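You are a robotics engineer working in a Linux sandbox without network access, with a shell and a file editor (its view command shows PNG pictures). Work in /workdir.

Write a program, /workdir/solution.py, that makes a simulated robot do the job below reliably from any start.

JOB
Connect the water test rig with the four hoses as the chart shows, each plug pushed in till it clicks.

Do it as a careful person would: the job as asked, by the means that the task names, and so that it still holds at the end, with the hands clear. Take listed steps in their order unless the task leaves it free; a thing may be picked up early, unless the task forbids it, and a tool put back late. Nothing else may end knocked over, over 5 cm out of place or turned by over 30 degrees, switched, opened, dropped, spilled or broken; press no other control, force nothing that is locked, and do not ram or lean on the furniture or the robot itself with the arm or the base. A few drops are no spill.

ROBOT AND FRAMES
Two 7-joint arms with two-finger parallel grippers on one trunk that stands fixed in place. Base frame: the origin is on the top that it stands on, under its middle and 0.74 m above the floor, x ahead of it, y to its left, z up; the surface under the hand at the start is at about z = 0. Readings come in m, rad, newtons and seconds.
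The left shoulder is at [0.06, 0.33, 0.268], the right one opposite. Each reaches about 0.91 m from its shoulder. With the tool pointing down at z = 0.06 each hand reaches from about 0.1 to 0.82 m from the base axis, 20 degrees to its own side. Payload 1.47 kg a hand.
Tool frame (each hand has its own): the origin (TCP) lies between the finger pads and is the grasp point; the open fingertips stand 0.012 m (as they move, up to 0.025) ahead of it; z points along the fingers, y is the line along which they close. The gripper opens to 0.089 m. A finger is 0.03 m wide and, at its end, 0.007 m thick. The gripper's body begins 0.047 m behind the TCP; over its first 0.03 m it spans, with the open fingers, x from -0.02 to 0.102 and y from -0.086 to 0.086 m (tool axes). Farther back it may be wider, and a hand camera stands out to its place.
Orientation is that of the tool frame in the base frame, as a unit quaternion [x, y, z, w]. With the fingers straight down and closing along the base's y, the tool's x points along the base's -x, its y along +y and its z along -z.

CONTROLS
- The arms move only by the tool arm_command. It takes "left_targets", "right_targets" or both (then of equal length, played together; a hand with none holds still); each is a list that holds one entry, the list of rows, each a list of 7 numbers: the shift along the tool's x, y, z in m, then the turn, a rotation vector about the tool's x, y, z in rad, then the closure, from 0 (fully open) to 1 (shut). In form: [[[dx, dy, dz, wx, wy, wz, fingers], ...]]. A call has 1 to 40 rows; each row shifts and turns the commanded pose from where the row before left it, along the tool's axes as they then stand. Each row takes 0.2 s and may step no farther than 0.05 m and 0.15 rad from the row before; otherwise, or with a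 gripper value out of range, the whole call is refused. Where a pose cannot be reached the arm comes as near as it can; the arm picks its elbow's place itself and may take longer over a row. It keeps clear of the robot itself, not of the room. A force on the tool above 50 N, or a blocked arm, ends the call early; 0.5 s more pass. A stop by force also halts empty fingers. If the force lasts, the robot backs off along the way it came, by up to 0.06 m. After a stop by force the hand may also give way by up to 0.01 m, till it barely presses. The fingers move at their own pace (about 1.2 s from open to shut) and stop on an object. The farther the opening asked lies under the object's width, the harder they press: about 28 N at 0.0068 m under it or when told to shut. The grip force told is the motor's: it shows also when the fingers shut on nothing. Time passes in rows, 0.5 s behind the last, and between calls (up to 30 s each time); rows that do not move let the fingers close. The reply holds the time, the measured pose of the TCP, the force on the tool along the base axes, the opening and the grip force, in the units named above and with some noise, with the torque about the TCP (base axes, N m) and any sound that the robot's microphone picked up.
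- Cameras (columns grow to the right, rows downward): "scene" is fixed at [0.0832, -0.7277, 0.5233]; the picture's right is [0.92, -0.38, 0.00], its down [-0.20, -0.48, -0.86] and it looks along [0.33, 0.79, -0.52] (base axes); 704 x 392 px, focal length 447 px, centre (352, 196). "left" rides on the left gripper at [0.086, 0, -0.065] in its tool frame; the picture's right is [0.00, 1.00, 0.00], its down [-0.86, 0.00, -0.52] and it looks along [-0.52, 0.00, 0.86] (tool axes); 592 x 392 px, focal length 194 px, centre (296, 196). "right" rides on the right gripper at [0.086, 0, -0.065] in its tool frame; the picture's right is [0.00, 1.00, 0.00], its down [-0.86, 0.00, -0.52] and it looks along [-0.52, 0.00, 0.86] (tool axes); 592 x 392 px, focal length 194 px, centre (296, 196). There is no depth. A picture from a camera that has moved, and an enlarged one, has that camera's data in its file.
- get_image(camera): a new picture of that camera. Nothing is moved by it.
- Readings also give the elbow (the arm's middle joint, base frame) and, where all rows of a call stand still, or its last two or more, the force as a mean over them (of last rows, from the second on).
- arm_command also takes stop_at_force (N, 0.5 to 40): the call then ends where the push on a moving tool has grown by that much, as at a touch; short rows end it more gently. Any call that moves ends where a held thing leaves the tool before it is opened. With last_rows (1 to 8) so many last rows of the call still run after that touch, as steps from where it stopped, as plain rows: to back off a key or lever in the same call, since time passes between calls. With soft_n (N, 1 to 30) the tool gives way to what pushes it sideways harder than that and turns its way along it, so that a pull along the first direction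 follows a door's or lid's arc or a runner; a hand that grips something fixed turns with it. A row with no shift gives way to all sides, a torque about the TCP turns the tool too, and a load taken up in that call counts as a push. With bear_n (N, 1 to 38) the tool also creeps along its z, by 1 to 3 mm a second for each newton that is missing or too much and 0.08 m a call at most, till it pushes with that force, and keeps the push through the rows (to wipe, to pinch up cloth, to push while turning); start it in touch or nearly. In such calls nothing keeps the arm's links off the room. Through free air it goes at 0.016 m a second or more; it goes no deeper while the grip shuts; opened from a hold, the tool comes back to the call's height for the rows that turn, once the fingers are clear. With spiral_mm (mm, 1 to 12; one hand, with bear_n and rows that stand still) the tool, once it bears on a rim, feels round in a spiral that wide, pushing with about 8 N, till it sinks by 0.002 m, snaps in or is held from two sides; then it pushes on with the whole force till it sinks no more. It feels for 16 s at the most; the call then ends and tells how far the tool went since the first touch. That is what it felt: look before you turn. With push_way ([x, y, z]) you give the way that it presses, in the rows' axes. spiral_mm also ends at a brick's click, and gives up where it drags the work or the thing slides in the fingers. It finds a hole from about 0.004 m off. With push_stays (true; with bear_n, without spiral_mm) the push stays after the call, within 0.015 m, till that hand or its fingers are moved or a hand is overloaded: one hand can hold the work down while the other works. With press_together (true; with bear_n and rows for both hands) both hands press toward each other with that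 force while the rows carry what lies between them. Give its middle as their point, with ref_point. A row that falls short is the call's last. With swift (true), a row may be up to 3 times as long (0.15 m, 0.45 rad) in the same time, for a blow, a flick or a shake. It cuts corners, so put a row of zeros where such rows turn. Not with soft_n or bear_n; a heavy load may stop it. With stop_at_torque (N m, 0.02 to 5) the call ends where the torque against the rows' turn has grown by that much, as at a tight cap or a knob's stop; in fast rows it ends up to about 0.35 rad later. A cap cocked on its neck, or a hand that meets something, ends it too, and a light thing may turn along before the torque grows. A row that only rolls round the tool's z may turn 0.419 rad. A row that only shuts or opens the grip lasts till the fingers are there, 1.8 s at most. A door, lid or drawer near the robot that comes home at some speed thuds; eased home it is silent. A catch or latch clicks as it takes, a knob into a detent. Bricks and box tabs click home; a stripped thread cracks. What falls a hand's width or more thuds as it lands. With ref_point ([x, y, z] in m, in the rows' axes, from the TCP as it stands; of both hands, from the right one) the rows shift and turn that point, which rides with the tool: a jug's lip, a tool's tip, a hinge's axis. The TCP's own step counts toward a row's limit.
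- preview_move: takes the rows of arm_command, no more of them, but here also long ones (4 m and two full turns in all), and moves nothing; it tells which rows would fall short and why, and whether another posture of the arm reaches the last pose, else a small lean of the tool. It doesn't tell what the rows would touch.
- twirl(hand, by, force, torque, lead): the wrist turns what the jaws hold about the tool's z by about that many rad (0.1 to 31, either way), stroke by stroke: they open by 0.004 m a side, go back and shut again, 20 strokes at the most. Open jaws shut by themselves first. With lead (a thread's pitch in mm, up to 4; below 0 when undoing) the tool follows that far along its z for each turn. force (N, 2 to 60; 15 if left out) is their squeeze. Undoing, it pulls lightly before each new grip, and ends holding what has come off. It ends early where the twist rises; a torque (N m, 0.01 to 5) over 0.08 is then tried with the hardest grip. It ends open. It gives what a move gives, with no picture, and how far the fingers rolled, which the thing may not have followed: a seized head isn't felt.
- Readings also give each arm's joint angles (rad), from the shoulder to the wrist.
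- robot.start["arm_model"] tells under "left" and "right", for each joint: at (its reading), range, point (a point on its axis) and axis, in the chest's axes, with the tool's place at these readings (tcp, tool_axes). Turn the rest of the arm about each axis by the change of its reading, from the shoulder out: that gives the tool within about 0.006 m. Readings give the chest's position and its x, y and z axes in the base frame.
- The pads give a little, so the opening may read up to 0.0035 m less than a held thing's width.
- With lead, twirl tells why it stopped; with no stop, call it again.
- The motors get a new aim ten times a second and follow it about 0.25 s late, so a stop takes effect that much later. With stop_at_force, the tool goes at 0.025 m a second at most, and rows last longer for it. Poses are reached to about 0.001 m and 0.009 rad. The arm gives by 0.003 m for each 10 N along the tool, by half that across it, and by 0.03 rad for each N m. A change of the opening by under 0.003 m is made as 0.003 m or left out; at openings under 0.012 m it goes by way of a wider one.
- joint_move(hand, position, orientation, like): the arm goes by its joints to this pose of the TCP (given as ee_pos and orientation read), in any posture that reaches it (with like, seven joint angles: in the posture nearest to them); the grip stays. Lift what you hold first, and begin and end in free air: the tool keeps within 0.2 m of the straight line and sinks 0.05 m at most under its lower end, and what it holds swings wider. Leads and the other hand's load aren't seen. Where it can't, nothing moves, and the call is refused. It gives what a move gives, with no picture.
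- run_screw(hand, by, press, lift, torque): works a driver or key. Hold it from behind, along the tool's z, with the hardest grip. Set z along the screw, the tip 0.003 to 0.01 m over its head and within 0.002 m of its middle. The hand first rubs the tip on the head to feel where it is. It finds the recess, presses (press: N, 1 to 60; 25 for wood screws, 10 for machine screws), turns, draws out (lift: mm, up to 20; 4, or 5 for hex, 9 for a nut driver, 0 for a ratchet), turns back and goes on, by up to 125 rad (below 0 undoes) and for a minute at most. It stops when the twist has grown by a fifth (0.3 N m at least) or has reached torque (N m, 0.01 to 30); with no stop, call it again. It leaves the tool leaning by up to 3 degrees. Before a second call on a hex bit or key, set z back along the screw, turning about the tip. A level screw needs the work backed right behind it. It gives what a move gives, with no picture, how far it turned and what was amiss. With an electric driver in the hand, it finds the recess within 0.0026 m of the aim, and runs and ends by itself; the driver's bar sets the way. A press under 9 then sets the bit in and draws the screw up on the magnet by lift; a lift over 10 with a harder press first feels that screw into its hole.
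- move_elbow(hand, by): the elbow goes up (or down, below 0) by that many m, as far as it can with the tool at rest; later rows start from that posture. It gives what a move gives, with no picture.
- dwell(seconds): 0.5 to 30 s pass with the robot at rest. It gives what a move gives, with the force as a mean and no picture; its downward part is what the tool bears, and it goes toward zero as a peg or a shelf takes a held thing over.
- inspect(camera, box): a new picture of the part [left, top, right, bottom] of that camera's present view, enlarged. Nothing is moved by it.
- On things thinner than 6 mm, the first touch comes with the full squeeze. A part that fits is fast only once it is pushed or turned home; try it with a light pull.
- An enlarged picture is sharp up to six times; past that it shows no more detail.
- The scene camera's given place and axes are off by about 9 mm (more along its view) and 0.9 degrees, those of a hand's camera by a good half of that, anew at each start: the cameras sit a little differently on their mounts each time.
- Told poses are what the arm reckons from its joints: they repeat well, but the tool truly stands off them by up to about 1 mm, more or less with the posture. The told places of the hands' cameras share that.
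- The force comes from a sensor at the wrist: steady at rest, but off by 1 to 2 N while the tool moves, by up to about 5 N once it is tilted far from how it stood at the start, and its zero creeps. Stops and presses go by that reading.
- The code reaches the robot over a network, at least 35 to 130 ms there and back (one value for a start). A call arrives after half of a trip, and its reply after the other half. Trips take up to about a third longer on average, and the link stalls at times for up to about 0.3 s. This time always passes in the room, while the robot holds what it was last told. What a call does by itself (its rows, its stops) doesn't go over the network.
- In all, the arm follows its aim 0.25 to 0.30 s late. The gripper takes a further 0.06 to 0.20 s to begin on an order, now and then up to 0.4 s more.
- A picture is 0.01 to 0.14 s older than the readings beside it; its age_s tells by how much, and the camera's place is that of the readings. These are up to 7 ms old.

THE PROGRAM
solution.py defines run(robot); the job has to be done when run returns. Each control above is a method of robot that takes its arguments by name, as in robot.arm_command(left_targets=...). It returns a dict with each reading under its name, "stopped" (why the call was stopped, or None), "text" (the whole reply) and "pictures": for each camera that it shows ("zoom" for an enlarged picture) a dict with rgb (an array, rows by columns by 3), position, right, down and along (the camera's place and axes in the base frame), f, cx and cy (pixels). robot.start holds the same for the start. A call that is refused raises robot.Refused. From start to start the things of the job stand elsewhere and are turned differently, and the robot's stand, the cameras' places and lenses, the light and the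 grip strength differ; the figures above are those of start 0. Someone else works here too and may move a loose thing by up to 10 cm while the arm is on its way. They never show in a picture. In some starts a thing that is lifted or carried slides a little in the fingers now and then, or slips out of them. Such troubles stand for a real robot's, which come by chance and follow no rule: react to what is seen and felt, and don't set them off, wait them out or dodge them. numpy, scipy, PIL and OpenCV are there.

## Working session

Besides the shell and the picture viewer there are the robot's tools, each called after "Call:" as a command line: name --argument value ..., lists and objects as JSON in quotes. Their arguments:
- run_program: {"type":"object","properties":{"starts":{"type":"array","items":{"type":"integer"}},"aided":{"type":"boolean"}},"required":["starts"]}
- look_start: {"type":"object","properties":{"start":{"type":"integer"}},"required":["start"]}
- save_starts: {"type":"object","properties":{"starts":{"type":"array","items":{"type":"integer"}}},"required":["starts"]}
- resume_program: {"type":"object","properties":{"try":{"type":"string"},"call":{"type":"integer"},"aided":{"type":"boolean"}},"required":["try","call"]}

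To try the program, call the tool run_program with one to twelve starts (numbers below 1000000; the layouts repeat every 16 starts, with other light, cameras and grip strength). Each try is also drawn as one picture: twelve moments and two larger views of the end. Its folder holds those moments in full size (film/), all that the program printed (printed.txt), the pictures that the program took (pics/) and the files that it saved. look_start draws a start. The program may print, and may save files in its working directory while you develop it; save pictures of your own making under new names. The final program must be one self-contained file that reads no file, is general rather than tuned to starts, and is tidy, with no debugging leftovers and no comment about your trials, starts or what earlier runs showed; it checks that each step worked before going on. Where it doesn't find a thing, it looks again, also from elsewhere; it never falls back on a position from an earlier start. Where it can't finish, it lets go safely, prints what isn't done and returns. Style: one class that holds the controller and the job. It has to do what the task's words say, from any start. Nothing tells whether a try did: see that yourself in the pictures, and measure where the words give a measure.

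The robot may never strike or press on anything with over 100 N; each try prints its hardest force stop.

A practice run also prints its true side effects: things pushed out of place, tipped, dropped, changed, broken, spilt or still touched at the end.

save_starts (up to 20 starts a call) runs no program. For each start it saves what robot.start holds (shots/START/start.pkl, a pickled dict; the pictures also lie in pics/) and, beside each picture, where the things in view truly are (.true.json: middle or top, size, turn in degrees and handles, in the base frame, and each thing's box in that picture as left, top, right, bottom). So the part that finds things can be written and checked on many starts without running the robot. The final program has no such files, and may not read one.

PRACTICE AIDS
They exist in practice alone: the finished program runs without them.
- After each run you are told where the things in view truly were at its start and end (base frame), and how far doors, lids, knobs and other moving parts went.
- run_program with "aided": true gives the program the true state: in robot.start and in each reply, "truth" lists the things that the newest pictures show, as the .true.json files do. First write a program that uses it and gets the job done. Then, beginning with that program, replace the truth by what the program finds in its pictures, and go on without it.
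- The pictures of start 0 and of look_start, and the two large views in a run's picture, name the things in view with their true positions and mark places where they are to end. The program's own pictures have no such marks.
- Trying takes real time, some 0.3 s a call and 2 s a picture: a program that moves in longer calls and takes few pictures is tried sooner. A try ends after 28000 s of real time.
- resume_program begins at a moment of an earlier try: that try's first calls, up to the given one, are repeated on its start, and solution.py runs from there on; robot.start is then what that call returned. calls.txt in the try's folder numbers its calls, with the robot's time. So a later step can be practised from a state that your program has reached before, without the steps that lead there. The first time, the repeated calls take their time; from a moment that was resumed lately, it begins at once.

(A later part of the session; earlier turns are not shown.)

```bash
cd /workdir && cat lib.py
```

```text
"""Connects the water test rig with four hoses as its chart shows."""
from collections import Counter, namedtuple
from itertools import combinations, product
from types import SimpleNamespace

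import cv2
import numpy as np
from scipy import ndimage, sparse
from scipy.optimize import least_squares
from scipy.sparse.csgraph import dijkstra
from scipy.spatial import cKDTree
from scipy.spatial.transform import Rotation

X, Y, Z = np.eye(3)
HUES = {"red": (2.0, 16.0), "yellow": (46.0, 16.0), "green": (135.0, 35.0), "blue": (215.0, 28.0)}

SOCKETS = 8
SOCKET_HEIGHT = 0.038
RING_RADIUS = 0.0115
MOUTH_RADIUS = 0.0062
BLOCK_HEIGHT = 0.06
BOARD_HEIGHT = 0.03
PLUG_RADIUS = 0.0075
HOSE_RADIUS = 0.003
HOSE_SPAN = 0.385  # from a socket to where the other plug of its hose comes to lie
LOOP_DEPTH = 0.21  # how far a connected hose stands out from the rig
TIP = 0.0226  # from a plug's middle to the tip of its pin
SEAT = 0.0105  # from a seated plug's middle to the socket's mouth

FULL_GAP = 0.0888
GAP = 0.021  # the opening with which the fingers come down round a plug
FINGER_END = 0.0252  # from the TCP to the end of the nearly shut fingers
GRIP_DEPTH = 0.0185  # from the TCP down to a held plug's axis
GRIP_BACK = 0.0095  # from the TCP forward to a held plug's middle
SAG = 0.0007  # how far a held plug's pin hangs under where it is seen
HOVER = 0.09
ELBOW_OUT = 0.47  # how far to its side an elbow may go
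GIVE = np.array([0.0005, 0.0001, 0.0003])  # about how far the arm yields for each newton
# The ways to take a plug: how far the fingers slide along it before they shut, and how far the hand leans aside.
GRASPS = (*product((0, 0.02, -0.02, 0.035, -0.035, 0.05, -0.05), (0, 0.07, -0.07, 0.22, -0.22)), (0, 0.3), (0, -0.3))
# The ways to shift a hose that is plugged in at one end, and one that is not: centimetres drawn, and angle swung.
HELD_SHIFTS = (*product((0,), (0.15, 0.3, -0.15, -0.3)), *product((4, 8), (0, 0.15, 0.3)))
FREE_SHIFTS = ((4, 0), (7, 0), (10, 0), (13, 0), (-5, 0), (-9, 0), (0, 0.12), (4, 0.12))
WRISTS = (0.0, 0.4, -2.35, -2.6, -2.1)  # rolls of the forearm to work with; below 0 the wrist is turned over
# Distance from the rig, way to the arm's own side, height, yaw, pitch and roll.
CALIBRATION_POSES = ((0.09, 0.00, 0.15, 0.0, 0.45, 0.0), (0.07, -0.03, 0.10, -0.5, 0.15, 0.0),
                     (0.06, 0.03, 0.12, 0.1, 0.1, 0.45), (0.07, 0.11, 0.10, 0.7, 0.15, 0.0),
                     (0.03, 0.13, 0.11, 0.05, 0.0, -0.1))
# The points that the map of the table shows, 1 mm to the pixel.
TABLE = np.dstack([*np.mgrid[-80:520, -600:600] / 1000, np.full((600, 1200), PLUG_RADIUS)])

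View = namedtuple("View", "rgb f centre position axes")
Plug = namedtuple("Plug", "colour centre axis")
End = namedtuple("End", "colour socket line")
# A plan with a goal shifts a hose: its plug then stands for the stretch of hose that is gripped.
Plan = namedtuple("Plan", "plug socket grasp goal arm wrist", defaults=(None, None, None))


# ---- geometry and cameras

def tool_axes(yaw=0.0, pitch=0.0, roll=0.0):
    """Tool orientation: fingers down, camera looking toward yaw; pitch leans the fingers that way."""
    return Rotation.from_euler("ZXY", [yaw, roll, -pitch]).as_matrix() @ np.diag([-1.0, 1.0, -1.0])


def unit(v):
    return v / np.linalg.norm(v, axis=-1, keepdims=True)


def wrap(angle):
    return (angle + np.pi) % (2 * np.pi) - np.pi


def yaw_of(direction):
    return np.arctan2(direction[1], direction[0])


def turn_between(a, b):
    return Rotation.from_matrix(a.T @ b).as_rotvec()


def grid(origin, row_step, column_step, rows, columns):
    return origin + np.arange(rows)[:, None, None] * row_step + np.arange(columns)[None, :, None] * column_step


def patch(along, across, step=0.0015):
    """Points that fill a rectangle and its mirror image, given in mm along a plug and across it."""
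    along, across = (np.linspace(low, high, int((high - low) / 1000 / step) + 2) / 1000 for low, high in (along, across))
    return (along[:, None, None] * X + np.r_[across, -across][:, None] * Y).reshape(-1, 3)


def view_of(picture):
    axes = np.array([picture["right"], picture["down"], picture["along"]], float).T
    centre = np.array([picture["cx"], picture["cy"]]) - 0.5
    return View(picture["rgb"], picture["f"], centre, np.array(picture["position"], float), axes)


def corrected(view, correction):
    """The view with its camera shifted and turned, both in the camera's axes."""
    return view._replace(position=view.position + view.axes @ correction[:3],
                         axes=view.axes @ Rotation.from_rotvec(correction[3:]).as_matrix())


def project(view, points):
    local = (np.asarray(points) - view.position) @ view.axes
    return view.centre + view.f * local[..., :2] / np.maximum(local[..., 2:], 1e-4)


def in_view(view, points):
    pixels = project(view, points)
    return np.all((pixels >= 0) & (pixels <= np.array(view.rgb.shape[1::-1]) - 1), axis=-1)


def mosaic(views, points):
    """The colours at a grid of points, from the last view that shows each, and which points are shown."""
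    image = np.zeros(points.shape, np.uint8)
    seen = np.zeros(points.shape[:2], bool)
    for view in views:
        inside = in_view(view, points)
        image[inside] = cv2.remap(view.rgb, project(view, points).astype(np.float32), None, cv2.INTER_LINEAR)[inside]
        seen |= inside
    return image, seen


def colour_masks(rgb):
    hue, saturation, value = cv2.split(cv2.cvtColor(rgb.astype(np.float32) / 255, cv2.COLOR_RGB2HSV))
    strong = (saturation > 0.34) & (value > 0.07)
    return {name: strong & (np.abs((hue - middle + 180) % 360 - 180) < width) for name, (middle, width) in HUES.items()}


# ---- seeing the rig

def roundness(rgb, seen, radius):
    """For each pixel, the share of the contrast in a disc round it that lies in concentric rings."""
    log = np.log(rgb.astype(np.float32) + 12)
    image = np.dstack([log.mean(2), 2 * (log[..., 0] - log[..., 2])])
    span = np.arange(-int(radius), int(radius) + 1)
    ring = np.floor(np.hypot(*np.meshgrid(span, span)) / radius * 14)
    disc = (ring < 14).astype(np.float32)
    mean = cv2.filter2D(image, -1, disc / disc.sum())
    total = (cv2.filter2D(image * image, -1, disc / disc.sum()) - mean * mean).sum(2)
    between = np.zeros_like(total)
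    for index in np.unique(ring[ring < 14]):
        kernel = (ring == index).astype(np.float32)
        between += kernel.sum() / disc.sum() * ((cv2.filter2D(image, -1, kernel / kernel.sum()) - mean) ** 2).sum(2)
    whole = cv2.erode(seen.astype(np.uint8), disc.astype(np.uint8), borderValue=0)
    return between / (total + 0.004) * whole


def socket_row(views):
    """Rough places of the sockets in pictures from one standpoint: round marks that stand in one line."""
    eye, step, marks = views[0].position, 0.0007, []
    for ahead in np.arange(0.28, 0.52, 0.02):
        points = grid(np.array([ahead, eye[1] + 0.42, SOCKET_HEIGHT + 0.032]), -step * Z, -step * Y, 92, 1200)
        score = roundness(*mosaic(views, points), RING_RADIUS / step)
        for row, column in np.argwhere((score == ndimage.maximum_filter(score, 31)) & (score > 0.6)):
            way = points[row, column] - eye
            marks.append((score[row, column], eye + way * (SOCKET_HEIGHT - eye[2]) / way[2]))
    places = []
    for _, place in sorted(marks, key=lambda mark: -mark[0]):
        if all(np.linalg.norm(place - known) > 0.02 for known in places):
            places.append(place)
    best = []
    for a, b in combinations(places, 2):
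        across = np.cross(unit(b - a), Z)
        line = [place for place in places if abs((place - a) @ across) < 0.004]
        if abs(across[0]) > 0.9 and len(line) > len(best):
            best = line
    return best if len(best) >= 4 else []


def socket_near(view, place, inward, reach, radius):
    """Where on the rig's face a picture shows the middle of a socket, within reach of a place, or None."""
    step, along = 0.00025, np.cross(inward, Z)
    half = int((reach + radius) / step)
    points = grid(place + half * step * (Z - along), -step * Z, step * along, 2 * half + 1, 2 * half + 1)
    score = roundness(*mosaic([view], points), radius / step)
    row, column = np.unravel_index(np.argmax(score), score.shape)
    near = score[row - 1:row + 2, column - 1:column + 2]
    if score[row, column] < 0.6 or near.min() <= 0:
        return None
    down, right = (0.5 * (s[0] - s[2]) / (s[0] - 2 * s[1] + s[2]) for s in (near[:, 1], near[1]))
    return points[row, column] + step * (right * along - down * Z)


def fit_camera(sights, correction, sockets):
    """Fits a camera's correction and a straight row of sockets to sightings. Also gives the typical miss."""
    def row(values):
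        along = values[10:] - sockets[:, 1].mean()
        return np.c_[values[6] + values[7] * along, values[10:], values[8] + values[9] * along]

    def misses(values):
        places, result = row(values), []
        for view, index, pixel in sights:
            scale = np.linalg.norm(places[index] - view.position) / view.f
            result.append(scale * (project(corrected(view, values[:6]), places[index]) - pixel))
        return np.r_[np.ravel(result) / 0.0002, values[:3] / 0.004, values[3:6] / 0.008,
                     (places - sockets)[:, :2].ravel() / 0.03, (places[:, 2] - SOCKET_HEIGHT) / 0.002]

    first = np.r_[correction, sockets[:, 0].mean(), 0.0, SOCKET_HEIGHT, 0.0, sockets[:, 1]]
    fit = least_squares(misses, first, loss="soft_l1", f_scale=2.0, x_scale=0.001)
    return fit.x[:6], row(fit.x), 0.0002 * np.median(np.abs(fit.fun[:max(2 * len(sights), 1)]))


def chart_order(view):
    """The colours of the chart's eight terminals from left to right, or None."""
    rgb, seen = mosaic([view], grid(np.array([0.58, view.position[1] + 0.5, 0.3]), -0.001 * Z, -0.001 * Y, 280, 1000))
    masks = colour_masks(rgb)
    labels = sum((index + 1) * mask.astype(int) for index, mask in enumerate(masks.values())) * seen
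    columns, votes = np.arange(labels.shape[1]), Counter()
    for slope in np.linspace(-0.12, 0.12, 9):
        for row in range(labels.shape[0]):
            line = labels[np.clip(row + slope * (columns - 500), 0, labels.shape[0] - 1).astype(int), columns]
            runs = np.split(line, np.flatnonzero(np.diff(line)) + 1)
            order = tuple(run[0] for run in runs if run[0] and 3 <= len(run) <= 22)
            for first in range(len(order) - SOCKETS + 1):
                if sorted(order[first:first + SOCKETS]) == [1, 1, 2, 2, 3, 3, 4, 4]:
                    votes[order[first:first + SOCKETS]] += 1
    if not votes or votes.most_common(1)[0][1] < 40:
        return None
    print('votes', [v for k, v in votes.most_common(3)])  #D
    return [list(masks)[index - 1] for index in votes.most_common(1)[0][0]]


# ---- seeing plugs and hoses

def plug_outline():
    """A plug's edges as seen from behind and above: way along it, toward the eye and across, for each edge.

    The first three (the barrel's front and rear and the hose's end) have the plug's colour on the same hand.
    """
    def arc(along, radius, span):
        angles = np.linspace(-span, span, 9)
        return np.c_[np.full(9, along), radius * np.cos(angles), radius * np.sin(angles)]

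    def sides(first, last, thin, thick):
        return [np.c_[np.linspace(first, last, 9), np.zeros(9), side * np.linspace(thin, thick, 9)] for side in (1, -1)]

    return np.array([arc(11.1, 6.4, 1.2), arc(-14.45, 4.55, -1.4), arc(-22.3, 2.85, 1.4), arc(22.4, 2.75, 1.1),
                     arc(-22.3, 3.8, 1.4), *sides(-11, 8, 7.0, 7.0), *sides(17.7, 21.7, 2.8, 2.8),
                     *sides(-21.2, -16.2, 3.9, 4.4)]) / 1000


def fit_plug(view, plug, shifts, turns):
    """Lays a plug's outline on a picture's edges, and tells how well it fits them.

    Shifts and turns are the likely errors of the plug's centre and axis.
    """
    smooth = cv2.GaussianBlur(view.rgb.astype(np.float32), None, 1.0)
    hue, saturation, _ = cv2.split(cv2.cvtColor(smooth, cv2.COLOR_RGB2HSV))
    middle, width = HUES[plug.colour]
    own = np.exp(-(((hue - middle + 180) % 360 - 180) / (1.5 * width)) ** 2) * saturation
    log = np.log(smooth + 8)
    layers = np.dstack([log - 0.6 * log.mean(2, keepdims=True), own])
    outline, spread = plug_outline(), len(shifts)
    scale = view.f / np.linalg.norm(plug.centre - view.position)

    def placed(errors):
        return plug.centre + errors[..., :spread] @ shifts, unit(plug.axis + errors[..., spread:] @ turns)

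    def contrast(errors, image, reach):
        centres, axes = placed(errors)
        across = unit(np.cross(axes, view.position - centres))
        frames = np.stack([axes, np.cross(across, axes), across], 1)
        pixels = project(view, centres[:, None, None] + outline @ frames[:, None])
        normals = unit(np.gradient(pixels, axis=2))[..., ::-1] * [reach, -reach]
        inner, outer = (cv2.remap(image, (pixels + sign * normals).reshape(len(errors), -1, 2).astype(np.float32), None,
                                  cv2.INTER_LINEAR, borderMode=cv2.BORDER_REPLICATE) for sign in (-1, 1))
        steps = (inner - outer).reshape(*pixels.shape[:3], 4).mean(2)
        edges = np.sqrt(np.linalg.norm(steps[..., :3], axis=-1)).mean(1)
        return edges + 0.6 * steps[:, :3, 3].mean(1) - 0.002 * (errors ** 2).sum(1)

    random = np.random.default_rng(0)
    errors = 1.3 * random.standard_normal((6000, spread + len(turns)))
    for reach in np.repeat([0.0009, 0.0006, 0.0004, 0.0003], 4) * scale:
        scores = contrast(errors, cv2.GaussianBlur(layers, None, 0.6 * reach), reach)
        best = errors[np.argsort(-scores)[:40]]
        pairs = best[random.integers(0, 40, (3, 600))]
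        errors = np.vstack([best, pairs[0] + 0.5 * (pairs[1] - pairs[2]) + random.normal(0, 0.02, pairs[0].shape)])
    return Plug(plug.colour, *placed(best[:5].mean(0))), scores.max()


def fill_holes(mask, largest):
    labels, _ = ndimage.label(~mask)
    return mask | (np.bincount(labels.ravel()) < largest)[labels]


def barrel_share(view, plug):
    """How much of a plug's barrel, where it is wider than a hose, has the plug's colour in a picture."""
    across = unit(np.cross(plug.axis, view.position - plug.centre))
    colours, _ = mosaic([view], plug.centre + patch((-8, 8), (3.8, 5.5))[None] @ np.array([plug.axis, across, Z]))
    return colour_masks(colours)[plug.colour].mean()


def table_map(groups):
    """The table from above. Each group of views has one standpoint; the nearest one is used for each point."""
    image, nearest = np.zeros(TABLE.shape, np.uint8), np.full(TABLE.shape[:2], np.inf)
    for views in groups:
        rgb, seen = mosaic(views, TABLE)
        distance = np.where(seen, np.linalg.norm(TABLE - views[0].position, axis=-1), np.inf)
        image[distance < nearest] = rgb[distance < nearest]
        nearest = np.minimum(nearest, distance)
    return image


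def at(image, points):
    """What a map of the table holds under some points."""
    cells = np.clip(np.round((points - TABLE[0, 0])[..., :2] * 1000), 0, np.array(image.shape) - 1).astype(int)
    return image[cells[..., 0], cells[..., 1]]


def brass_mask(rgb):
    """Where there is brass, or wood."""
    hue, saturation, _ = cv2.split(cv2.cvtColor(rgb.astype(np.float32), cv2.COLOR_RGB2HSV))
    return ndimage.binary_closing((np.abs(hue - 40) < 22) & (saturation > 0.3), np.ones((3, 3)))


def likeness(own, brass, centres, yaws):
    """How much the map looks like a plug at these places: barrel, free flanks, steel ferrule, hose and brass pin."""
    turns = Rotation.from_euler("z", yaws[:, None]).as_matrix()
    parts = ((own, True, (-11, 8), (0, 5.5), 4), (own, False, (-10, 8), (10.5, 12), 1),
             (own, False, (-24, -19), (5.5, 7), 1), (own | brass, False, (16, 21), (5.5, 7), 1),
             (own, False, (-20, -18), (0, 2), 1), (own, True, (-33, -26), (0, 1.5), 1),
             (brass, True, (15, 21), (0, 1.5), 1), (own, False, (28, 36), (0, 1.5), 0.5))
    total = 0.0
    for mask, wanted, along, across, weight in parts:
        points = centres[:, None, None] + patch(along, across, 0.003) @ turns.transpose(0, 2, 1)
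        total = total + weight * (at(mask, points) == wanted).mean(-1)
    return total / sum(part[-1] for part in parts)


def find_plugs(colour, own, brass):
    """The plugs in the map of one colour, the surest first."""
    solid = cv2.morphologyEx(own.astype(np.uint8), cv2.MORPH_CLOSE, np.ones((3, 3)))
    depth = cv2.GaussianBlur(cv2.distanceTransform(solid, cv2.DIST_L2, 5), None, 1.0)
    yaws, found = np.arange(-np.pi, np.pi, 0.06), []
    peaks, count = ndimage.label((depth == ndimage.maximum_filter(depth, 15)) & (depth > 4.5) & (depth < 12))
    for cell in ndimage.maximum_position(depth, peaks, np.arange(1, count + 1)):
        centres = grid(TABLE[cell] - 0.009 * (X + Y), 0.0015 * X, 0.0015 * Y, 13, 13).reshape(-1, 3)
        centres = centres[at(depth, centres) > 3]
        scores = likeness(own, brass, centres, yaws)
        places, turns = np.nonzero(scores > scores.max() - 0.01)
        axis = unit(np.array([np.cos(yaws[turns]).mean(), np.sin(yaws[turns]).mean(), 0.0]))
        found.append((scores.max(), Plug(colour, centres[places].mean(0), axis)))
    plugs = []
    for score, plug in sorted(found, key=lambda entry: -entry[0]):
        if score > 0.87 and all(np.linalg.norm(plug.centre - other.centre) > 0.013 for other in plugs):
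            plugs.append(plug)
            print('   plug', colour, '%.2f' % score, np.round(plug.centre[:2] * 1000), round(np.degrees(yaw_of(plug.axis))))  #D
    return plugs


def trace_hose(own, others, ends):
    """A hose's middle line from end to end, a point to the centimetre. Up to two of its ends may be given."""
    inner = ndimage.distance_transform_edt(own)
    pieces, _ = ndimage.label(own)
    size = np.bincount(pieces.ravel(), own.ravel())[pieces][::2, ::2].ravel()
    points = TABLE[::2, ::2].reshape(-1, 3)
    tree = cKDTree(points)
    pairs = tree.query_pairs(0.003, output_type="ndarray")
    lengths = np.linalg.norm(points[pairs[:, 0]] - points[pairs[:, 1]], axis=1)
    gaps = np.where(own, 1e-6, np.where(ndimage.binary_dilation(others, iterations=2), 2.0, 12.0))

    def ways(toll, start):
        weights = lengths * toll[::2, ::2].ravel()[pairs].mean(1)
        graph = sparse.csr_matrix((weights, tuple(pairs.T)), shape=(len(points), len(points)))
        return dijkstra(graph, directed=False, indices=start, return_predecessors=True)

    def far_end(start):
        return np.argmax(np.where(size > 90, ways(1 + gaps, start)[0] - 1.3 * ways(gaps, start)[0], -np.inf))

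    ends = [tree.query(end)[1] for end in ends] or [far_end(np.argmax(size))]
    path = [ends[1] if len(ends) > 1 else far_end(ends[0])]
    before = ways(gaps + 2 / (1 + inner), ends[0])[1]
    while path[-1] != ends[0]:
        path.append(before[path[-1]])
    line = ndimage.gaussian_filter1d(points[path[::-1]], 2.0, axis=0, mode="nearest")
    way = np.r_[0.0, np.cumsum(np.linalg.norm(np.diff(line, axis=0), axis=1))]
    return np.array([np.interp(np.linspace(0, way[-1], int(way[-1] / 0.01) + 2), way, axis) for axis in line.T]).T


def stretch_of(end, steps):
    """The stretch of hose so many points from an end, in the form of a plug that lies there."""
    inside = max(steps, 0)
    axis = unit(end.line[max(inside - 1, 0)] - end.line[inside + 3])
    return Plug(end.colour, end.line[inside] + 0.01 * (inside - steps) * axis, axis)


def swung(plug, pivot, angle):
    turn = Rotation.from_euler("z", angle)
    return Plug(plug.colour, pivot + turn.apply(plug.centre - pivot), turn.apply(plug.axis))


# ---- hands and arms

def hand_points(gap):
    """Points on the underside of the hand, in the tool's frame."""
    levels = ((0, 0, 7, 15, 15), (6, 7, 14, 15, 15), (42, 14, 21, 18, 18), (50, 21, 30, 20, 20), (58, 30, 40, 20, 20))
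    parts = [patch((-front, back), (500 * gap + inner, 500 * gap + outer), 0.004) + (FINGER_END - height / 1000) * Z
             for height, inner, outer, front, back in levels]
    return np.vstack(parts + [patch((-20, 102), (0, 60), 0.008) - 0.047 * Z])


def grasp_poses(plug, grasp=(0, 0)):
    """Where the hand comes down, and where it shuts on a plug. In between, the fingers push other hoses off it."""
    slide, roll = grasp
    axes, place = tool_axes(yaw_of(plug.axis), 0.0, roll), plug.centre - GRIP_BACK * plug.axis
    place[2] = max(place[2] - 0.005, PLUG_RADIUS)
    place -= (GRIP_DEPTH + (GAP / 2 + 0.005) * abs(np.tan(roll))) * axes[:, 2]
    return [(place + slide * axes[:, 0], axes), (place, axes)]


def above(pose, height=HOVER):
    """The pose drawn back along the fingers to a height."""
    position, axes = pose
    return position + axes[:, 2] * (height - position[2]) / axes[2, 2], axes


def approach_poses(arm, pose):
    """From the arm's station to above a pose, turning by way of the forward direction."""
    position, axes = above(pose)
    half = (yaw_of(-axes[:, 0]) + yaw_of(-arm.station[1][:, 0])) / 2
    return [((arm.station[0] + position) / 2, tool_axes(half)), (position, axes)]


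def shift_poses(stretch, goal):
    """From the grasp of a stretch of hose a little up, over to its goal, and down."""
    (start, axes), (finish, goal_axes) = grasp_poses(stretch)[1], grasp_poses(goal)[1]
    return [(start + 0.008 * Z, axes), (finish + 0.008 * Z, goal_axes), (finish + 0.002 * Z, goal_axes)]


def arm_of(name, start):
    """An arm's joints, its hand's camera (in the tool's frame), and the station from which it works."""
    model, chest, side = start["arm_model"][name], np.array(start["chest position"]), 1.0 if name == "left" else -1.0
    view, axes = view_of(start["pictures"][name]), Rotation.from_quat(start[f"{name}_orientation"]).as_matrix()
    return SimpleNamespace(
        name=name, side=side, zero=np.array(model["at"]), limits=np.array(model["range"]),
        points=np.array(model["point"]) + chest, directions=unit(np.array(model["axis"])),
        tcp=np.array(model["tcp"]) + chest, tool=np.array(model["tool_axes"]).T,
        camera=view._replace(position=(view.position - start[f"{name}_ee_pos"]) @ axes, axes=axes.T @ view.axes),
        correction=np.zeros(6), sockets=None, station=(np.array([0.19, side * 0.11, 0.12]), tool_axes(side * 0.6)), closure=0.0)


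def way_left(arm, joints, position, axes):
    """At some joint angles: what is left of the way to a pose, how the joints move the tool, and the elbow's place."""
    turned, shift, points, directions = np.eye(3), np.zeros(3), [], []
    turns = Rotation.from_rotvec(arm.directions * (joints - arm.zero)[:, None]).as_matrix()
    for point, direction, turn in zip(arm.points, arm.directions, turns):
        points.append(turned @ point + shift)
        directions.append(turned @ direction)
        shift, turned = shift + turned @ (point - turn @ point), turned @ turn
    tcp, tool = turned @ arm.tcp + shift, turned @ arm.tool
    jacobian = np.hstack([np.cross(directions, tcp - points), directions]).T
    return np.r_[position - tcp, tool @ turn_between(tool, axes)], jacobian, points[3]


def posture(arm, position, axes, wrist):
    """Joint angles for a pose, with the elbow up and the forearm's roll (wrist) given."""
    bearing = yaw_of(position - arm.points[0])
    lead = arm.side * (yaw_of(-axes[:, 0]) - bearing)
    if abs(wrist) < np.pi / 2:
        joints = np.array([-arm.side * bearing, 0.0, 0.0, 2.4, 0.0, 0.8, lead - np.pi])
    else:
        joints = np.array([-arm.side * bearing - 1.6, -0.8, 1.3, 2.7, wrist, -1.0, lead - 1.1])
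    for _ in range(40):
        error, jacobian, _ = way_left(arm, joints, position, axes)
        error, jacobian = np.r_[error, wrist - joints[4]], np.vstack([jacobian, np.eye(7)[4]])
        if np.abs(error).max() < 5e-4:
            break
        step = np.linalg.solve(jacobian.T @ jacobian + 1e-5 * np.eye(7), jacobian.T @ error)
        joints = joints + step * min(1.0, 0.4 / np.abs(step).max())
    return np.r_[joints[:6], wrap(joints[6])]


def reaches(arm, wrist, poses):
    """Whether an arm can go from its station through some poses.

    The hand has to keep off both shoulders, the joints in range, and the elbow up and tucked in.
    """
    places = np.array([position[:2] for position, _ in poses])
    own, other = (np.linalg.norm(places - arm.points[0, :2] * [1, side], axis=1).min() for side in (1, -1))
    if own < 0.152 or other < 0.2 or (arm.side * places[:, 1]).min() < -0.18:
        return False
    joints, poses = posture(arm, *arm.station, wrist), [arm.station] + approach_poses(arm, poses[0]) + poses
    for (start, axes), (goal, goal_axes) in zip(poses, poses[1:]):
        rotation = turn_between(axes, goal_axes)
        count = int(max(np.linalg.norm(goal - start) / 0.015, np.linalg.norm(rotation) / 0.15)) + 1
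        for share in np.arange(1, count + 1) / count:
            error, jacobian, elbow = way_left(arm, joints, start + share * (goal - start),
                                              axes @ Rotation.from_rotvec(share * rotation).as_matrix())
            joints = joints + jacobian.T @ np.linalg.solve(jacobian @ jacobian.T + 1e-6 * np.eye(6), error)
            room = np.minimum(joints - arm.limits[:, 0], arm.limits[:, 1] - joints)
            fold = 2.8 + 0.18 * max(joints[4] + 2.5, 0) if wrist < 0 else 3.39 - 0.45 * abs(joints[2])
            if room.min() < 0.03 or not 0.8 < joints[3] < fold or arm.side * elbow[1] > ELBOW_OUT or elbow[2] < 0.33:
                return False
    return True
```

```bash
cd /workdir && sed -n 1,330p job.py
```

```text
class HoseJob:
    """The robot's controller and the job. A step that does not work raises a RuntimeError."""

    def __init__(self, robot):
        self.robot = robot
        self.state = robot.start
        self.sounds = []
        self.arms = [arm_of(name, robot.start) for name in ("left", "right")]
        self.chart = None  # the colour for each socket, from left to right
        self.sockets = None
        self.inward = X
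        self.done, self.firm = set(), set()  # the sockets whose plugs have clicked, and have had a last press
        self.stuck = []  # the sockets in which a plug hangs without having clicked
        self.tried = []
        self.eyes = []  # from where the table was last seen
        self.fixed = None  # map of the heights of what must not be touched
        self.plugs, self.lines, self.others = {}, {}, {}  # by colour: loose plugs, hose, map of the other hoses
        self.log = []; self.surveys = 0; self.calls = 0  #D

    # ---- controller

    def reading(self, arm, name):
        return np.array(self.state[f"{arm.name}_{name}"], float)

    def pose(self, arm):
        return self.reading(arm, "ee_pos"), Rotation.from_quat(self.reading(arm, "orientation")).as_matrix()

    def move(self, arm, *poses, step=0.04, turn=0.14, rest=0, **options):
        """Goes straight from pose to pose, then rests for some rows. Returns why it did not get there, or None."""
        position, axes = self.pose(arm)
        rows = []
        for goal, goal_axes in poses:
            shift, rotation = goal - position, turn_between(axes, goal_axes)
            count = int(max(np.linalg.norm(shift) / step, np.linalg.norm(rotation) / turn)) + 1
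            for _ in range(count):
                rows.append(np.r_[axes.T @ shift / count, rotation / count, arm.closure].tolist())
                axes = axes @ Rotation.from_rotvec(rotation / count).as_matrix()
            position = goal
        rows += [[0.0] * 6 + [arm.closure]] * rest
        for first in range(0, len(rows), 40):
            self.state = self.robot.arm_command(**{f"{arm.name}_targets": [rows[first:first + 40]]}, **options)
            self.trace(arm, f'move {len(rows)} {list(options.values())[:1]} err {np.round((self.pose(arm)[0] - position) * 1000, 1)}')  #D
            self.sounds += [line for line in self.state["text"].splitlines() if line.startswith("heard")]
            if self.state["stopped"] or "out of reach" in self.state["text"]:
                return self.state["stopped"] or "the hand fell short"
        return None

    def go(self, arm, *poses, **options):
        """A move that has to arrive."""
        stopped = self.move(arm, *poses, **options)
        if stopped or np.linalg.norm(self.pose(arm)[0] - poses[-1][0]) > 0.008:
            raise RuntimeError(stopped or "the hand fell short")

    def swing(self, arm, position, axes, wrist=0.0):
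        """Goes by the joints to a pose in free air, which leaves the elbow up."""
        try:
            self.state = self.robot.joint_move(hand=arm.name, position=position.tolist(),
                                               orientation=Rotation.from_matrix(axes).as_quat().tolist(),
                                               like=posture(arm, position, axes, wrist).tolist())
            self.trace(arm, 'swing')  #D
            if not self.state["stopped"]:
                return
        except self.robot.Refused:
            import sys; print('REFUSED', sys.exc_info()[1])  #D
            pass
        if wrist:
            raise RuntimeError("the wrist could not be turned over")
        self.go(arm, (position, axes))

    def open_to(self, arm, gap):
        closure = 1 - gap / FULL_GAP
        if closure != arm.closure:
            arm.closure = closure
            self.move(arm, rest=1)

    def park(self, arm):
        self.swing(arm, np.array([0.30, arm.side * 0.31, 0.26]), tool_axes(arm.side * 0.5, -0.5))

    def frame(self, arm):
        """Where a hand's camera now stands and looks. No picture is taken."""
        position, axes = self.pose(arm)
        view = arm.camera._replace(position=position + axes @ arm.camera.position, axes=axes @ arm.camera.axes)
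        return corrected(view, arm.correction)

    def picture(self, arm, point, times):
        """An enlarged picture round a point, without the camera's correction."""
        whole = np.array(arm.camera.rgb.shape[1::-1])
        size = np.ceil(whole / times)
        corner = np.clip(np.round(project(self.frame(arm), point) - size / 2), 0, whole - size)
        reply = self.robot.inspect(camera=arm.name, box=[int(value) for value in (*corner, *(corner + size))])
        view = view_of(reply["pictures"]["zoom"])
        self.keep(arm, view._replace(position=self.pose(arm)[0] + view.axes @ arm.camera.axes.T @ arm.camera.position), reply)  #D
        return view._replace(position=self.pose(arm)[0] + view.axes @ arm.camera.axes.T @ arm.camera.position)

    def look(self, arm, point, times):
        return corrected(self.picture(arm, point, times), arm.correction)

    def keep(self, arm, view, reply):  #D
        import inspect  #D
        tag = [f.function for f in inspect.stack(0)[1:6] if f.function not in ('look', 'picture', '<listcomp>')][0]  #D
        self.log.append(dict(view=tuple(view._replace(rgb=cv2.imencode('.png', view.rgb, [16, 1])[1])), hand=arm.name, pose=self.pose(arm), corr=arm.correction.copy(), tag=tag, gap=self.reading(arm, 'finger_gap'), truth=reply.get('truth'), done=set(self.done), survey=self.surveys))  #D
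        self.calls += 1; print('    pic', len(self.log) - 1, tag)  #D
#D
    def trace(self, arm, what):  #D
        s, h = self.state, arm.name; self.calls += 1  #D
        extra = [l for l in s['text'].split('\n') if not l.startswith(('clock', 'left_', 'right_', 'chest', 'left joints', 'right joints', 'stops so far'))]  #D
        print('   ', self.calls, s['clock'], h[0], what, s[h + '_ee_pos'], 'F', s[h + '_contact_force'], 'gap', s[h + '_finger_gap'], 'J', np.round(s[h + '_joint angles'], 2), 'Ey', s[h + '_elbow'][1], extra or '')  #D
#D
    # ---- the rig and its chart

    def read_chart(self, arm):
        for y, times in ((0.0, 1.5), (0.1, 1.5), (-0.1, 1.5), (0.05, 1.1), (-0.05, 2.0)):
            self.move(arm, (np.array([0.30, y, 0.33]), tool_axes(0, 0.55)), rest=1)
            frame = self.frame(arm)
            self.chart = chart_order(self.look(arm, frame.position + frame.axes[:, 2], times))
            if self.chart:
                return
        raise RuntimeError("the chart could not be read")

    def find_sockets(self, arm):
        found = []
        for y, z in ((0.08, 0.17), (-0.06, 0.17), (0.15, 0.19), (-0.13, 0.19), (0.0, 0.15), (0.12, 0.15), (-0.1, 0.15)):
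            self.move(arm, (np.array([0.26, y, z]), tool_axes(0, 0.45)), rest=1)
            for place in socket_row([self.look(arm, [0.37, y + side, SOCKET_HEIGHT], 2.6) for side in (0.4, 0.0, -0.4)]):
                if all(np.linalg.norm(place - known) > 0.025 for known in found):
                    found.append(place)
            if len(found) == SOCKETS:
                self.sockets = np.array(sorted(found, key=lambda place: -place[1]))
                return
            if len(found) > SOCKETS:
                found = []
        raise RuntimeError("the rig's eight sockets were not found")

    def calibrate(self, arm):
        """Finds how a hand's camera sits, and just where the sockets are, from several standpoints."""
        front, middle, sights = self.sockets[:, 0].mean(), np.clip(self.sockets[:, 1].mean(), -0.05, 0.05), []
        for number, (rise, (back, y, z, yaw, pitch, roll)) in enumerate(product((0.0, 0.02), CALIBRATION_POSES)):
            position = np.array([front - back, middle + arm.side * y, z + rise])
            axes = tool_axes(arm.side * yaw, pitch, arm.side * roll)
            if number == 0:
                self.swing(arm, position + 0.04 * Z, axes)
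            self.move(arm, (position, axes), rest=2)
            frame = self.frame(arm)
            facing = unit(self.sockets - frame.position) @ self.inward > 0.42
            for index in np.flatnonzero(in_view(frame, self.sockets) & facing):
                picture = self.picture(arm, self.sockets[index], 5)
                view, reach = corrected(picture, arm.correction), 0.028 if number < 2 else 0.012
                place = socket_near(view, self.sockets[index], self.inward, reach, RING_RADIUS)
                if place is not None:
                    sights.append((picture, index, project(view, place)))
            arm.correction, self.sockets, miss = fit_camera(sights, arm.correction, self.sockets)
            if number + 1 >= len(CALIBRATION_POSES) and len(sights) >= 16 and miss < 0.0006:
                arm.sockets = self.sockets
                print(arm.name, 'sights', len(sights), 'miss %.2f' % (miss * 1000), np.round(self.sockets[[0, -1]].ravel() * 1000, 1))  #D
                return
        raise RuntimeError(f"the {arm.name} camera could not be calibrated")

    def study_rig(self):
        left, right = self.arms
        self.park(left)
        self.park(right)
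        self.read_chart(right)
        self.find_sockets(right)
        for arm in (right, left):
            self.calibrate(arm)
            self.swing(arm, self.pose(arm)[0] + 0.07 * Z, tool_axes(0, -0.3))
            self.park(arm)
        self.sockets = left.sockets + np.linspace(0, 1, SOCKETS)[:, None] * (right.sockets - left.sockets)
        self.inward = unit(np.cross(self.sockets[0] - self.sockets[-1], Z))

    def depth(self, points):
        """How far behind the rig's face points lie."""
        return (points - self.sockets.mean(0)) @ self.inward

    def sockets_for(self, colour):
        return [index for index in range(SOCKETS) if self.chart[index] == colour]

    def seated(self, index, short=0.0):
        """The plug as it sits in a socket, or some way short of that."""
        return Plug(self.chart[index], self.sockets[index] - (SEAT + short) * self.inward, self.inward)

    # ---- the hoses on the table

    def survey(self, standpoint):
        """Looks down on the table with both hands, from one of three standpoints."""
        front, groups = self.sockets[:, 0].mean(), []
        for arm in self.arms:
            y = arm.side * 0.19 + (0.0, 0.04, -0.04)[standpoint % 3]
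            self.swing(arm, np.array([max(front - 0.05, 0.3), y, 0.36]), tool_axes(0, -0.54))
            self.open_to(arm, FULL_GAP)
            tiles = ((front - 0.18, 1.2), (front - 0.26, 2.7), (front - 0.10, 2.7))
            groups.append([self.look(arm, [x, y + arm.side * 0.03, 0.0], times) for x, times in tiles])
        self.take_stock(groups)

    def take_stock(self, groups):
        """Checks that the plugs that were put in are still there, and finds the others and the hoses."""
        shares = [max(barrel_share(view, self.seated(index)) for view in sum(groups, [])) for index in range(SOCKETS)]
        for index in self.done:  #D
            if shares[index] < 0.8: print('SEATED', index, '%.2f' % shares[index])  #D
        self.done = {index for index in self.done if shares[index] > 0.4}
        self.stuck = [index for index in range(SOCKETS) if shares[index] > 0.65 and index not in self.done]
        self.eyes, rgb = [views[0].position for views in groups], table_map(groups)
        brass = brass_mask(rgb)
        self.fixed = self.obstacles(brass)
        free = (self.depth(TABLE) < -0.007) & (self.fixed < 0) & (TABLE[..., 0] > -0.03)
        masks = {colour: fill_holes(mask, 90) & free for colour, mask in colour_masks(rgb).items()}
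        for colour, own in masks.items():
            ends = [self.sockets[index] - 0.05 * self.inward for index in self.sockets_for(colour) if index in self.done]
            self.plugs[colour] = find_plugs(colour, own, brass)[:2 - len(ends)]
            self.others[colour] = np.any([mask for mask in masks.values() if mask is not own], axis=0)
            self.lines[colour] = trace_hose(own, self.others[colour], ends + [plug.centre for plug in self.plugs[colour]])
        plugs = np.any([np.linalg.norm(TABLE - plug.centre, axis=-1) < 0.014 for plug in sum(self.plugs.values(), [])], axis=0)
        self.others = {colour: mask * (1 + 3 * plugs) for colour, mask in self.others.items()}
        self.top = rgb.copy()  #D
        for line in self.lines.values():  #D
            for p in line: cv2.circle(self.top, tuple(int(v) for v in np.round((p - TABLE[0, 0])[1::-1] * 1000)), 1, (255, 255, 255), -1)  #D
        for p in sum(self.plugs.values(), []): cv2.line(self.top, *(tuple(int(v) for v in np.round((q - TABLE[0, 0])[1::-1] * 1000)) for q in (p.centre, p.centre + .035 * p.axis)), (255, 0, 255), 2)  #D
        cv2.imwrite('top%02d.jpg' % self.surveys, self.top[::-1, ::-1, ::-1]); self.surveys += 1  #D

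    def obstacles(self, brass):
        """A map of the heights of the rig, the seated plugs, the robot's mast and any wooden boards."""
        depth, along = self.depth(TABLE), np.cross(Z, self.inward)
        beside = ((TABLE - self.sockets[0]) @ along < 0.05) & ((TABLE - self.sockets[-1]) @ along > -0.05)
        boards = ndimage.maximum_filter(ndimage.minimum_filter(fill_holes(brass, 2500), 35), 39)
        heights = np.select([beside & (depth > 0.02), beside & (depth > -0.001), beside & (depth > -0.007),
                             np.hypot(TABLE[..., 0], TABLE[..., 1]) < 0.06, boards],
                            [2 * BLOCK_HEIGHT, BLOCK_HEIGHT, 0.009, 0.3, BOARD_HEIGHT], -0.01)
        for index in self.done:
            lane = np.abs((TABLE - self.sockets[index]) @ along) < PLUG_RADIUS + 0.002
            heights[lane & (depth > -0.045) & (depth < 0)] = SOCKET_HEIGHT + PLUG_RADIUS
        return heights

    # ---- choosing the next step

    def clears(self, pose, gap):
        """Whether the hand in a pose is clear of what must not be touched."""
        points = pose[0] + hand_points(gap) @ pose[1].T
        return np.all(at(self.fixed, points) < points[:, 2])

    def crowding(self, colour, pose):
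        """The shares of the room between the fingers, and of that under them, that other hoses take up."""
        return np.array([at(self.others[colour], pose[0] + patch((-19, 19), across) @ pose[1].T).mean()
                         for across in ((0, 6), (9, 19))])

    def fenced_in(self, place, socket):
        """The cost of a place in the loop of a connected hose that a plug would hook on its way to a socket."""
        cost = 0.0
        for colour, line in self.lines.items():
            first, last = self.sockets_for(colour)
            if {first, last} <= self.done and not first < socket < last:
                loop = np.vstack([self.sockets[first], line, self.sockets[last]])[:, :2].astype(np.float32)
                if cv2.pointPolygonTest(loop, (float(place[0]), float(place[1])), False) > 0:
                    cost = max(cost, 6 + 120 * abs(place[1] - self.sockets[np.clip(socket, first, last), 1]))
        return cost

    def anchored(self, colour):
        return bool(self.done.intersection(self.sockets_for(colour)))

    def rams(self, colour, push):
        """Whether a loose hose that is pushed along would run its leading plug into a board."""
        line = self.lines[colour]
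        line = line if (line[0] - line[-1]) @ push > 0 else line[::-1]
        way = line[0] + TIP * unit(line[0] - line[3]) + np.linspace(0.2, 1, 12)[:, None, None] * push
        return not self.anchored(colour) and np.any(at(self.fixed, way + patch((-15, 15), (0, 6), 0.006)) == BOARD_HEIGHT)

    def grasp_cost(self, plug, grasp, socket, anchored):
        """How much is in the way of a plug's grasp. Anchored means that the other end of its hose is plugged in."""
        first, last = grasp_poses(plug, grasp)
        if not (self.clears(first, GAP) and self.clears(last, GAP)):
            return np.inf
        return (self.crowding(plug.colour, first) @ (40, 6) + self.crowding(plug.colour, last) @ (6, 1)
                + 3 * (not self.clears(last, GAP + 0.004)) + np.abs(grasp) @ (20, 5)
                + (self.fenced_in(first[0], socket) if anchored else 0))

    def place_cost(self, plug, socket, anchored):
        """How hard a plug would be to take if it lay in some place."""
        room = min(np.linalg.norm((plug.centre - arm.points[0])[:2]) for arm in self.arms)
        return (min(self.grasp_cost(plug, grasp, socket, anchored) for grasp in GRASPS)
                + 200 * max(0.175 - room, 0) + 60 * max(0.1 - plug.centre[0], 0))

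    def loose_ends(self):
        """Yields each loose end, with its socket and its hose's line from there on."""
        for colour, line in self.lines.items():
            free = [index for index in self.sockets_for(colour) if index not in self.done]
            if len(free) == 1 or line[0, 1] < line[-1, 1]:
                line = line[::-1]
            if len(line) > 10:
                yield from (End(colour, socket, way) for socket, way in zip(free, (line, line[::-1])))

    def trailing(self, end):
        """Where a hose's other plug comes to lie if this end goes in first, and how far that is a push, not a drag."""
        other = end._replace(line=end.line[::-1])
        slack = HOSE_SPAN - np.linalg.norm(other.line[:-3] - self.sockets[end.socket], axis=1)
        plug, push = stretch_of(other, np.argmax(slack > 0)), max(slack[0], 0)
        return plug._replace(centre=plug.centre + push * plug.axis), push

    def fencing(self, end, other):
        """How badly one hose's loop would lie round the plug that trails behind another hose's end."""
        (first, last), (low, high) = self.sockets_for(end.colour), self.sockets_for(other.colour)
        (left, right), (plug, push) = self.sockets[[first, last], 1], self.trailing(other)
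        radius = np.hypot(self.depth(plug.centre) / LOOP_DEPTH, (2 * plug.centre[1] - left - right) / (left - right))
        if (high < first or last < low) and radius < 1.1 and push < 0.03:
            return 1 + 60 * abs(plug.centre[1] - (left if high < first else right))
        return 0.0

    def order_cost(self, end, ends):
        """How far down the list an end comes.

        A hose that is begun comes first, then those nearest to the rig. The first end of a hose should drag the
        second to a good place, and the hose's loop should not come to lie round another hose's second end.
        """
        if self.anchored(end.colour):
            return 0.0
        plug, push = self.trailing(end)
        return (np.interp(-self.depth(end.line).mean(), (0, 0.08, 0.4), (2, 7.4, 17)) + 20 * push + 80 * max(push - 0.04, 0)
                + min(self.place_cost(plug, sum(self.sockets_for(end.colour)) - end.socket, True), 12) / 3
                + sum(max(self.fencing(end, other) - self.fencing(other, end), 0) for other in ends))

    def shifts(self, end):
        """Yields the ways to shift a hose so that its plug comes free, each with its cost.

        The hose is drawn back along itself by some centimetres, and swung about its other end, away from the rig.
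        Small shifts come first, large ones where those did not help.
        """
        anchored, pivot = self.anchored(end.colour), end.line[-1]
        shifted = sum(old.socket == end.socket and old.goal is not None for old in self.tried)
        stretches = [stretch_of(end, steps) for steps in range(5, len(end.line) - 7, 2)]
        for steps, swing in HELD_SHIFTS if anchored else FREE_SHIFTS:
            if steps + 3 >= len(end.line):
                continue
```

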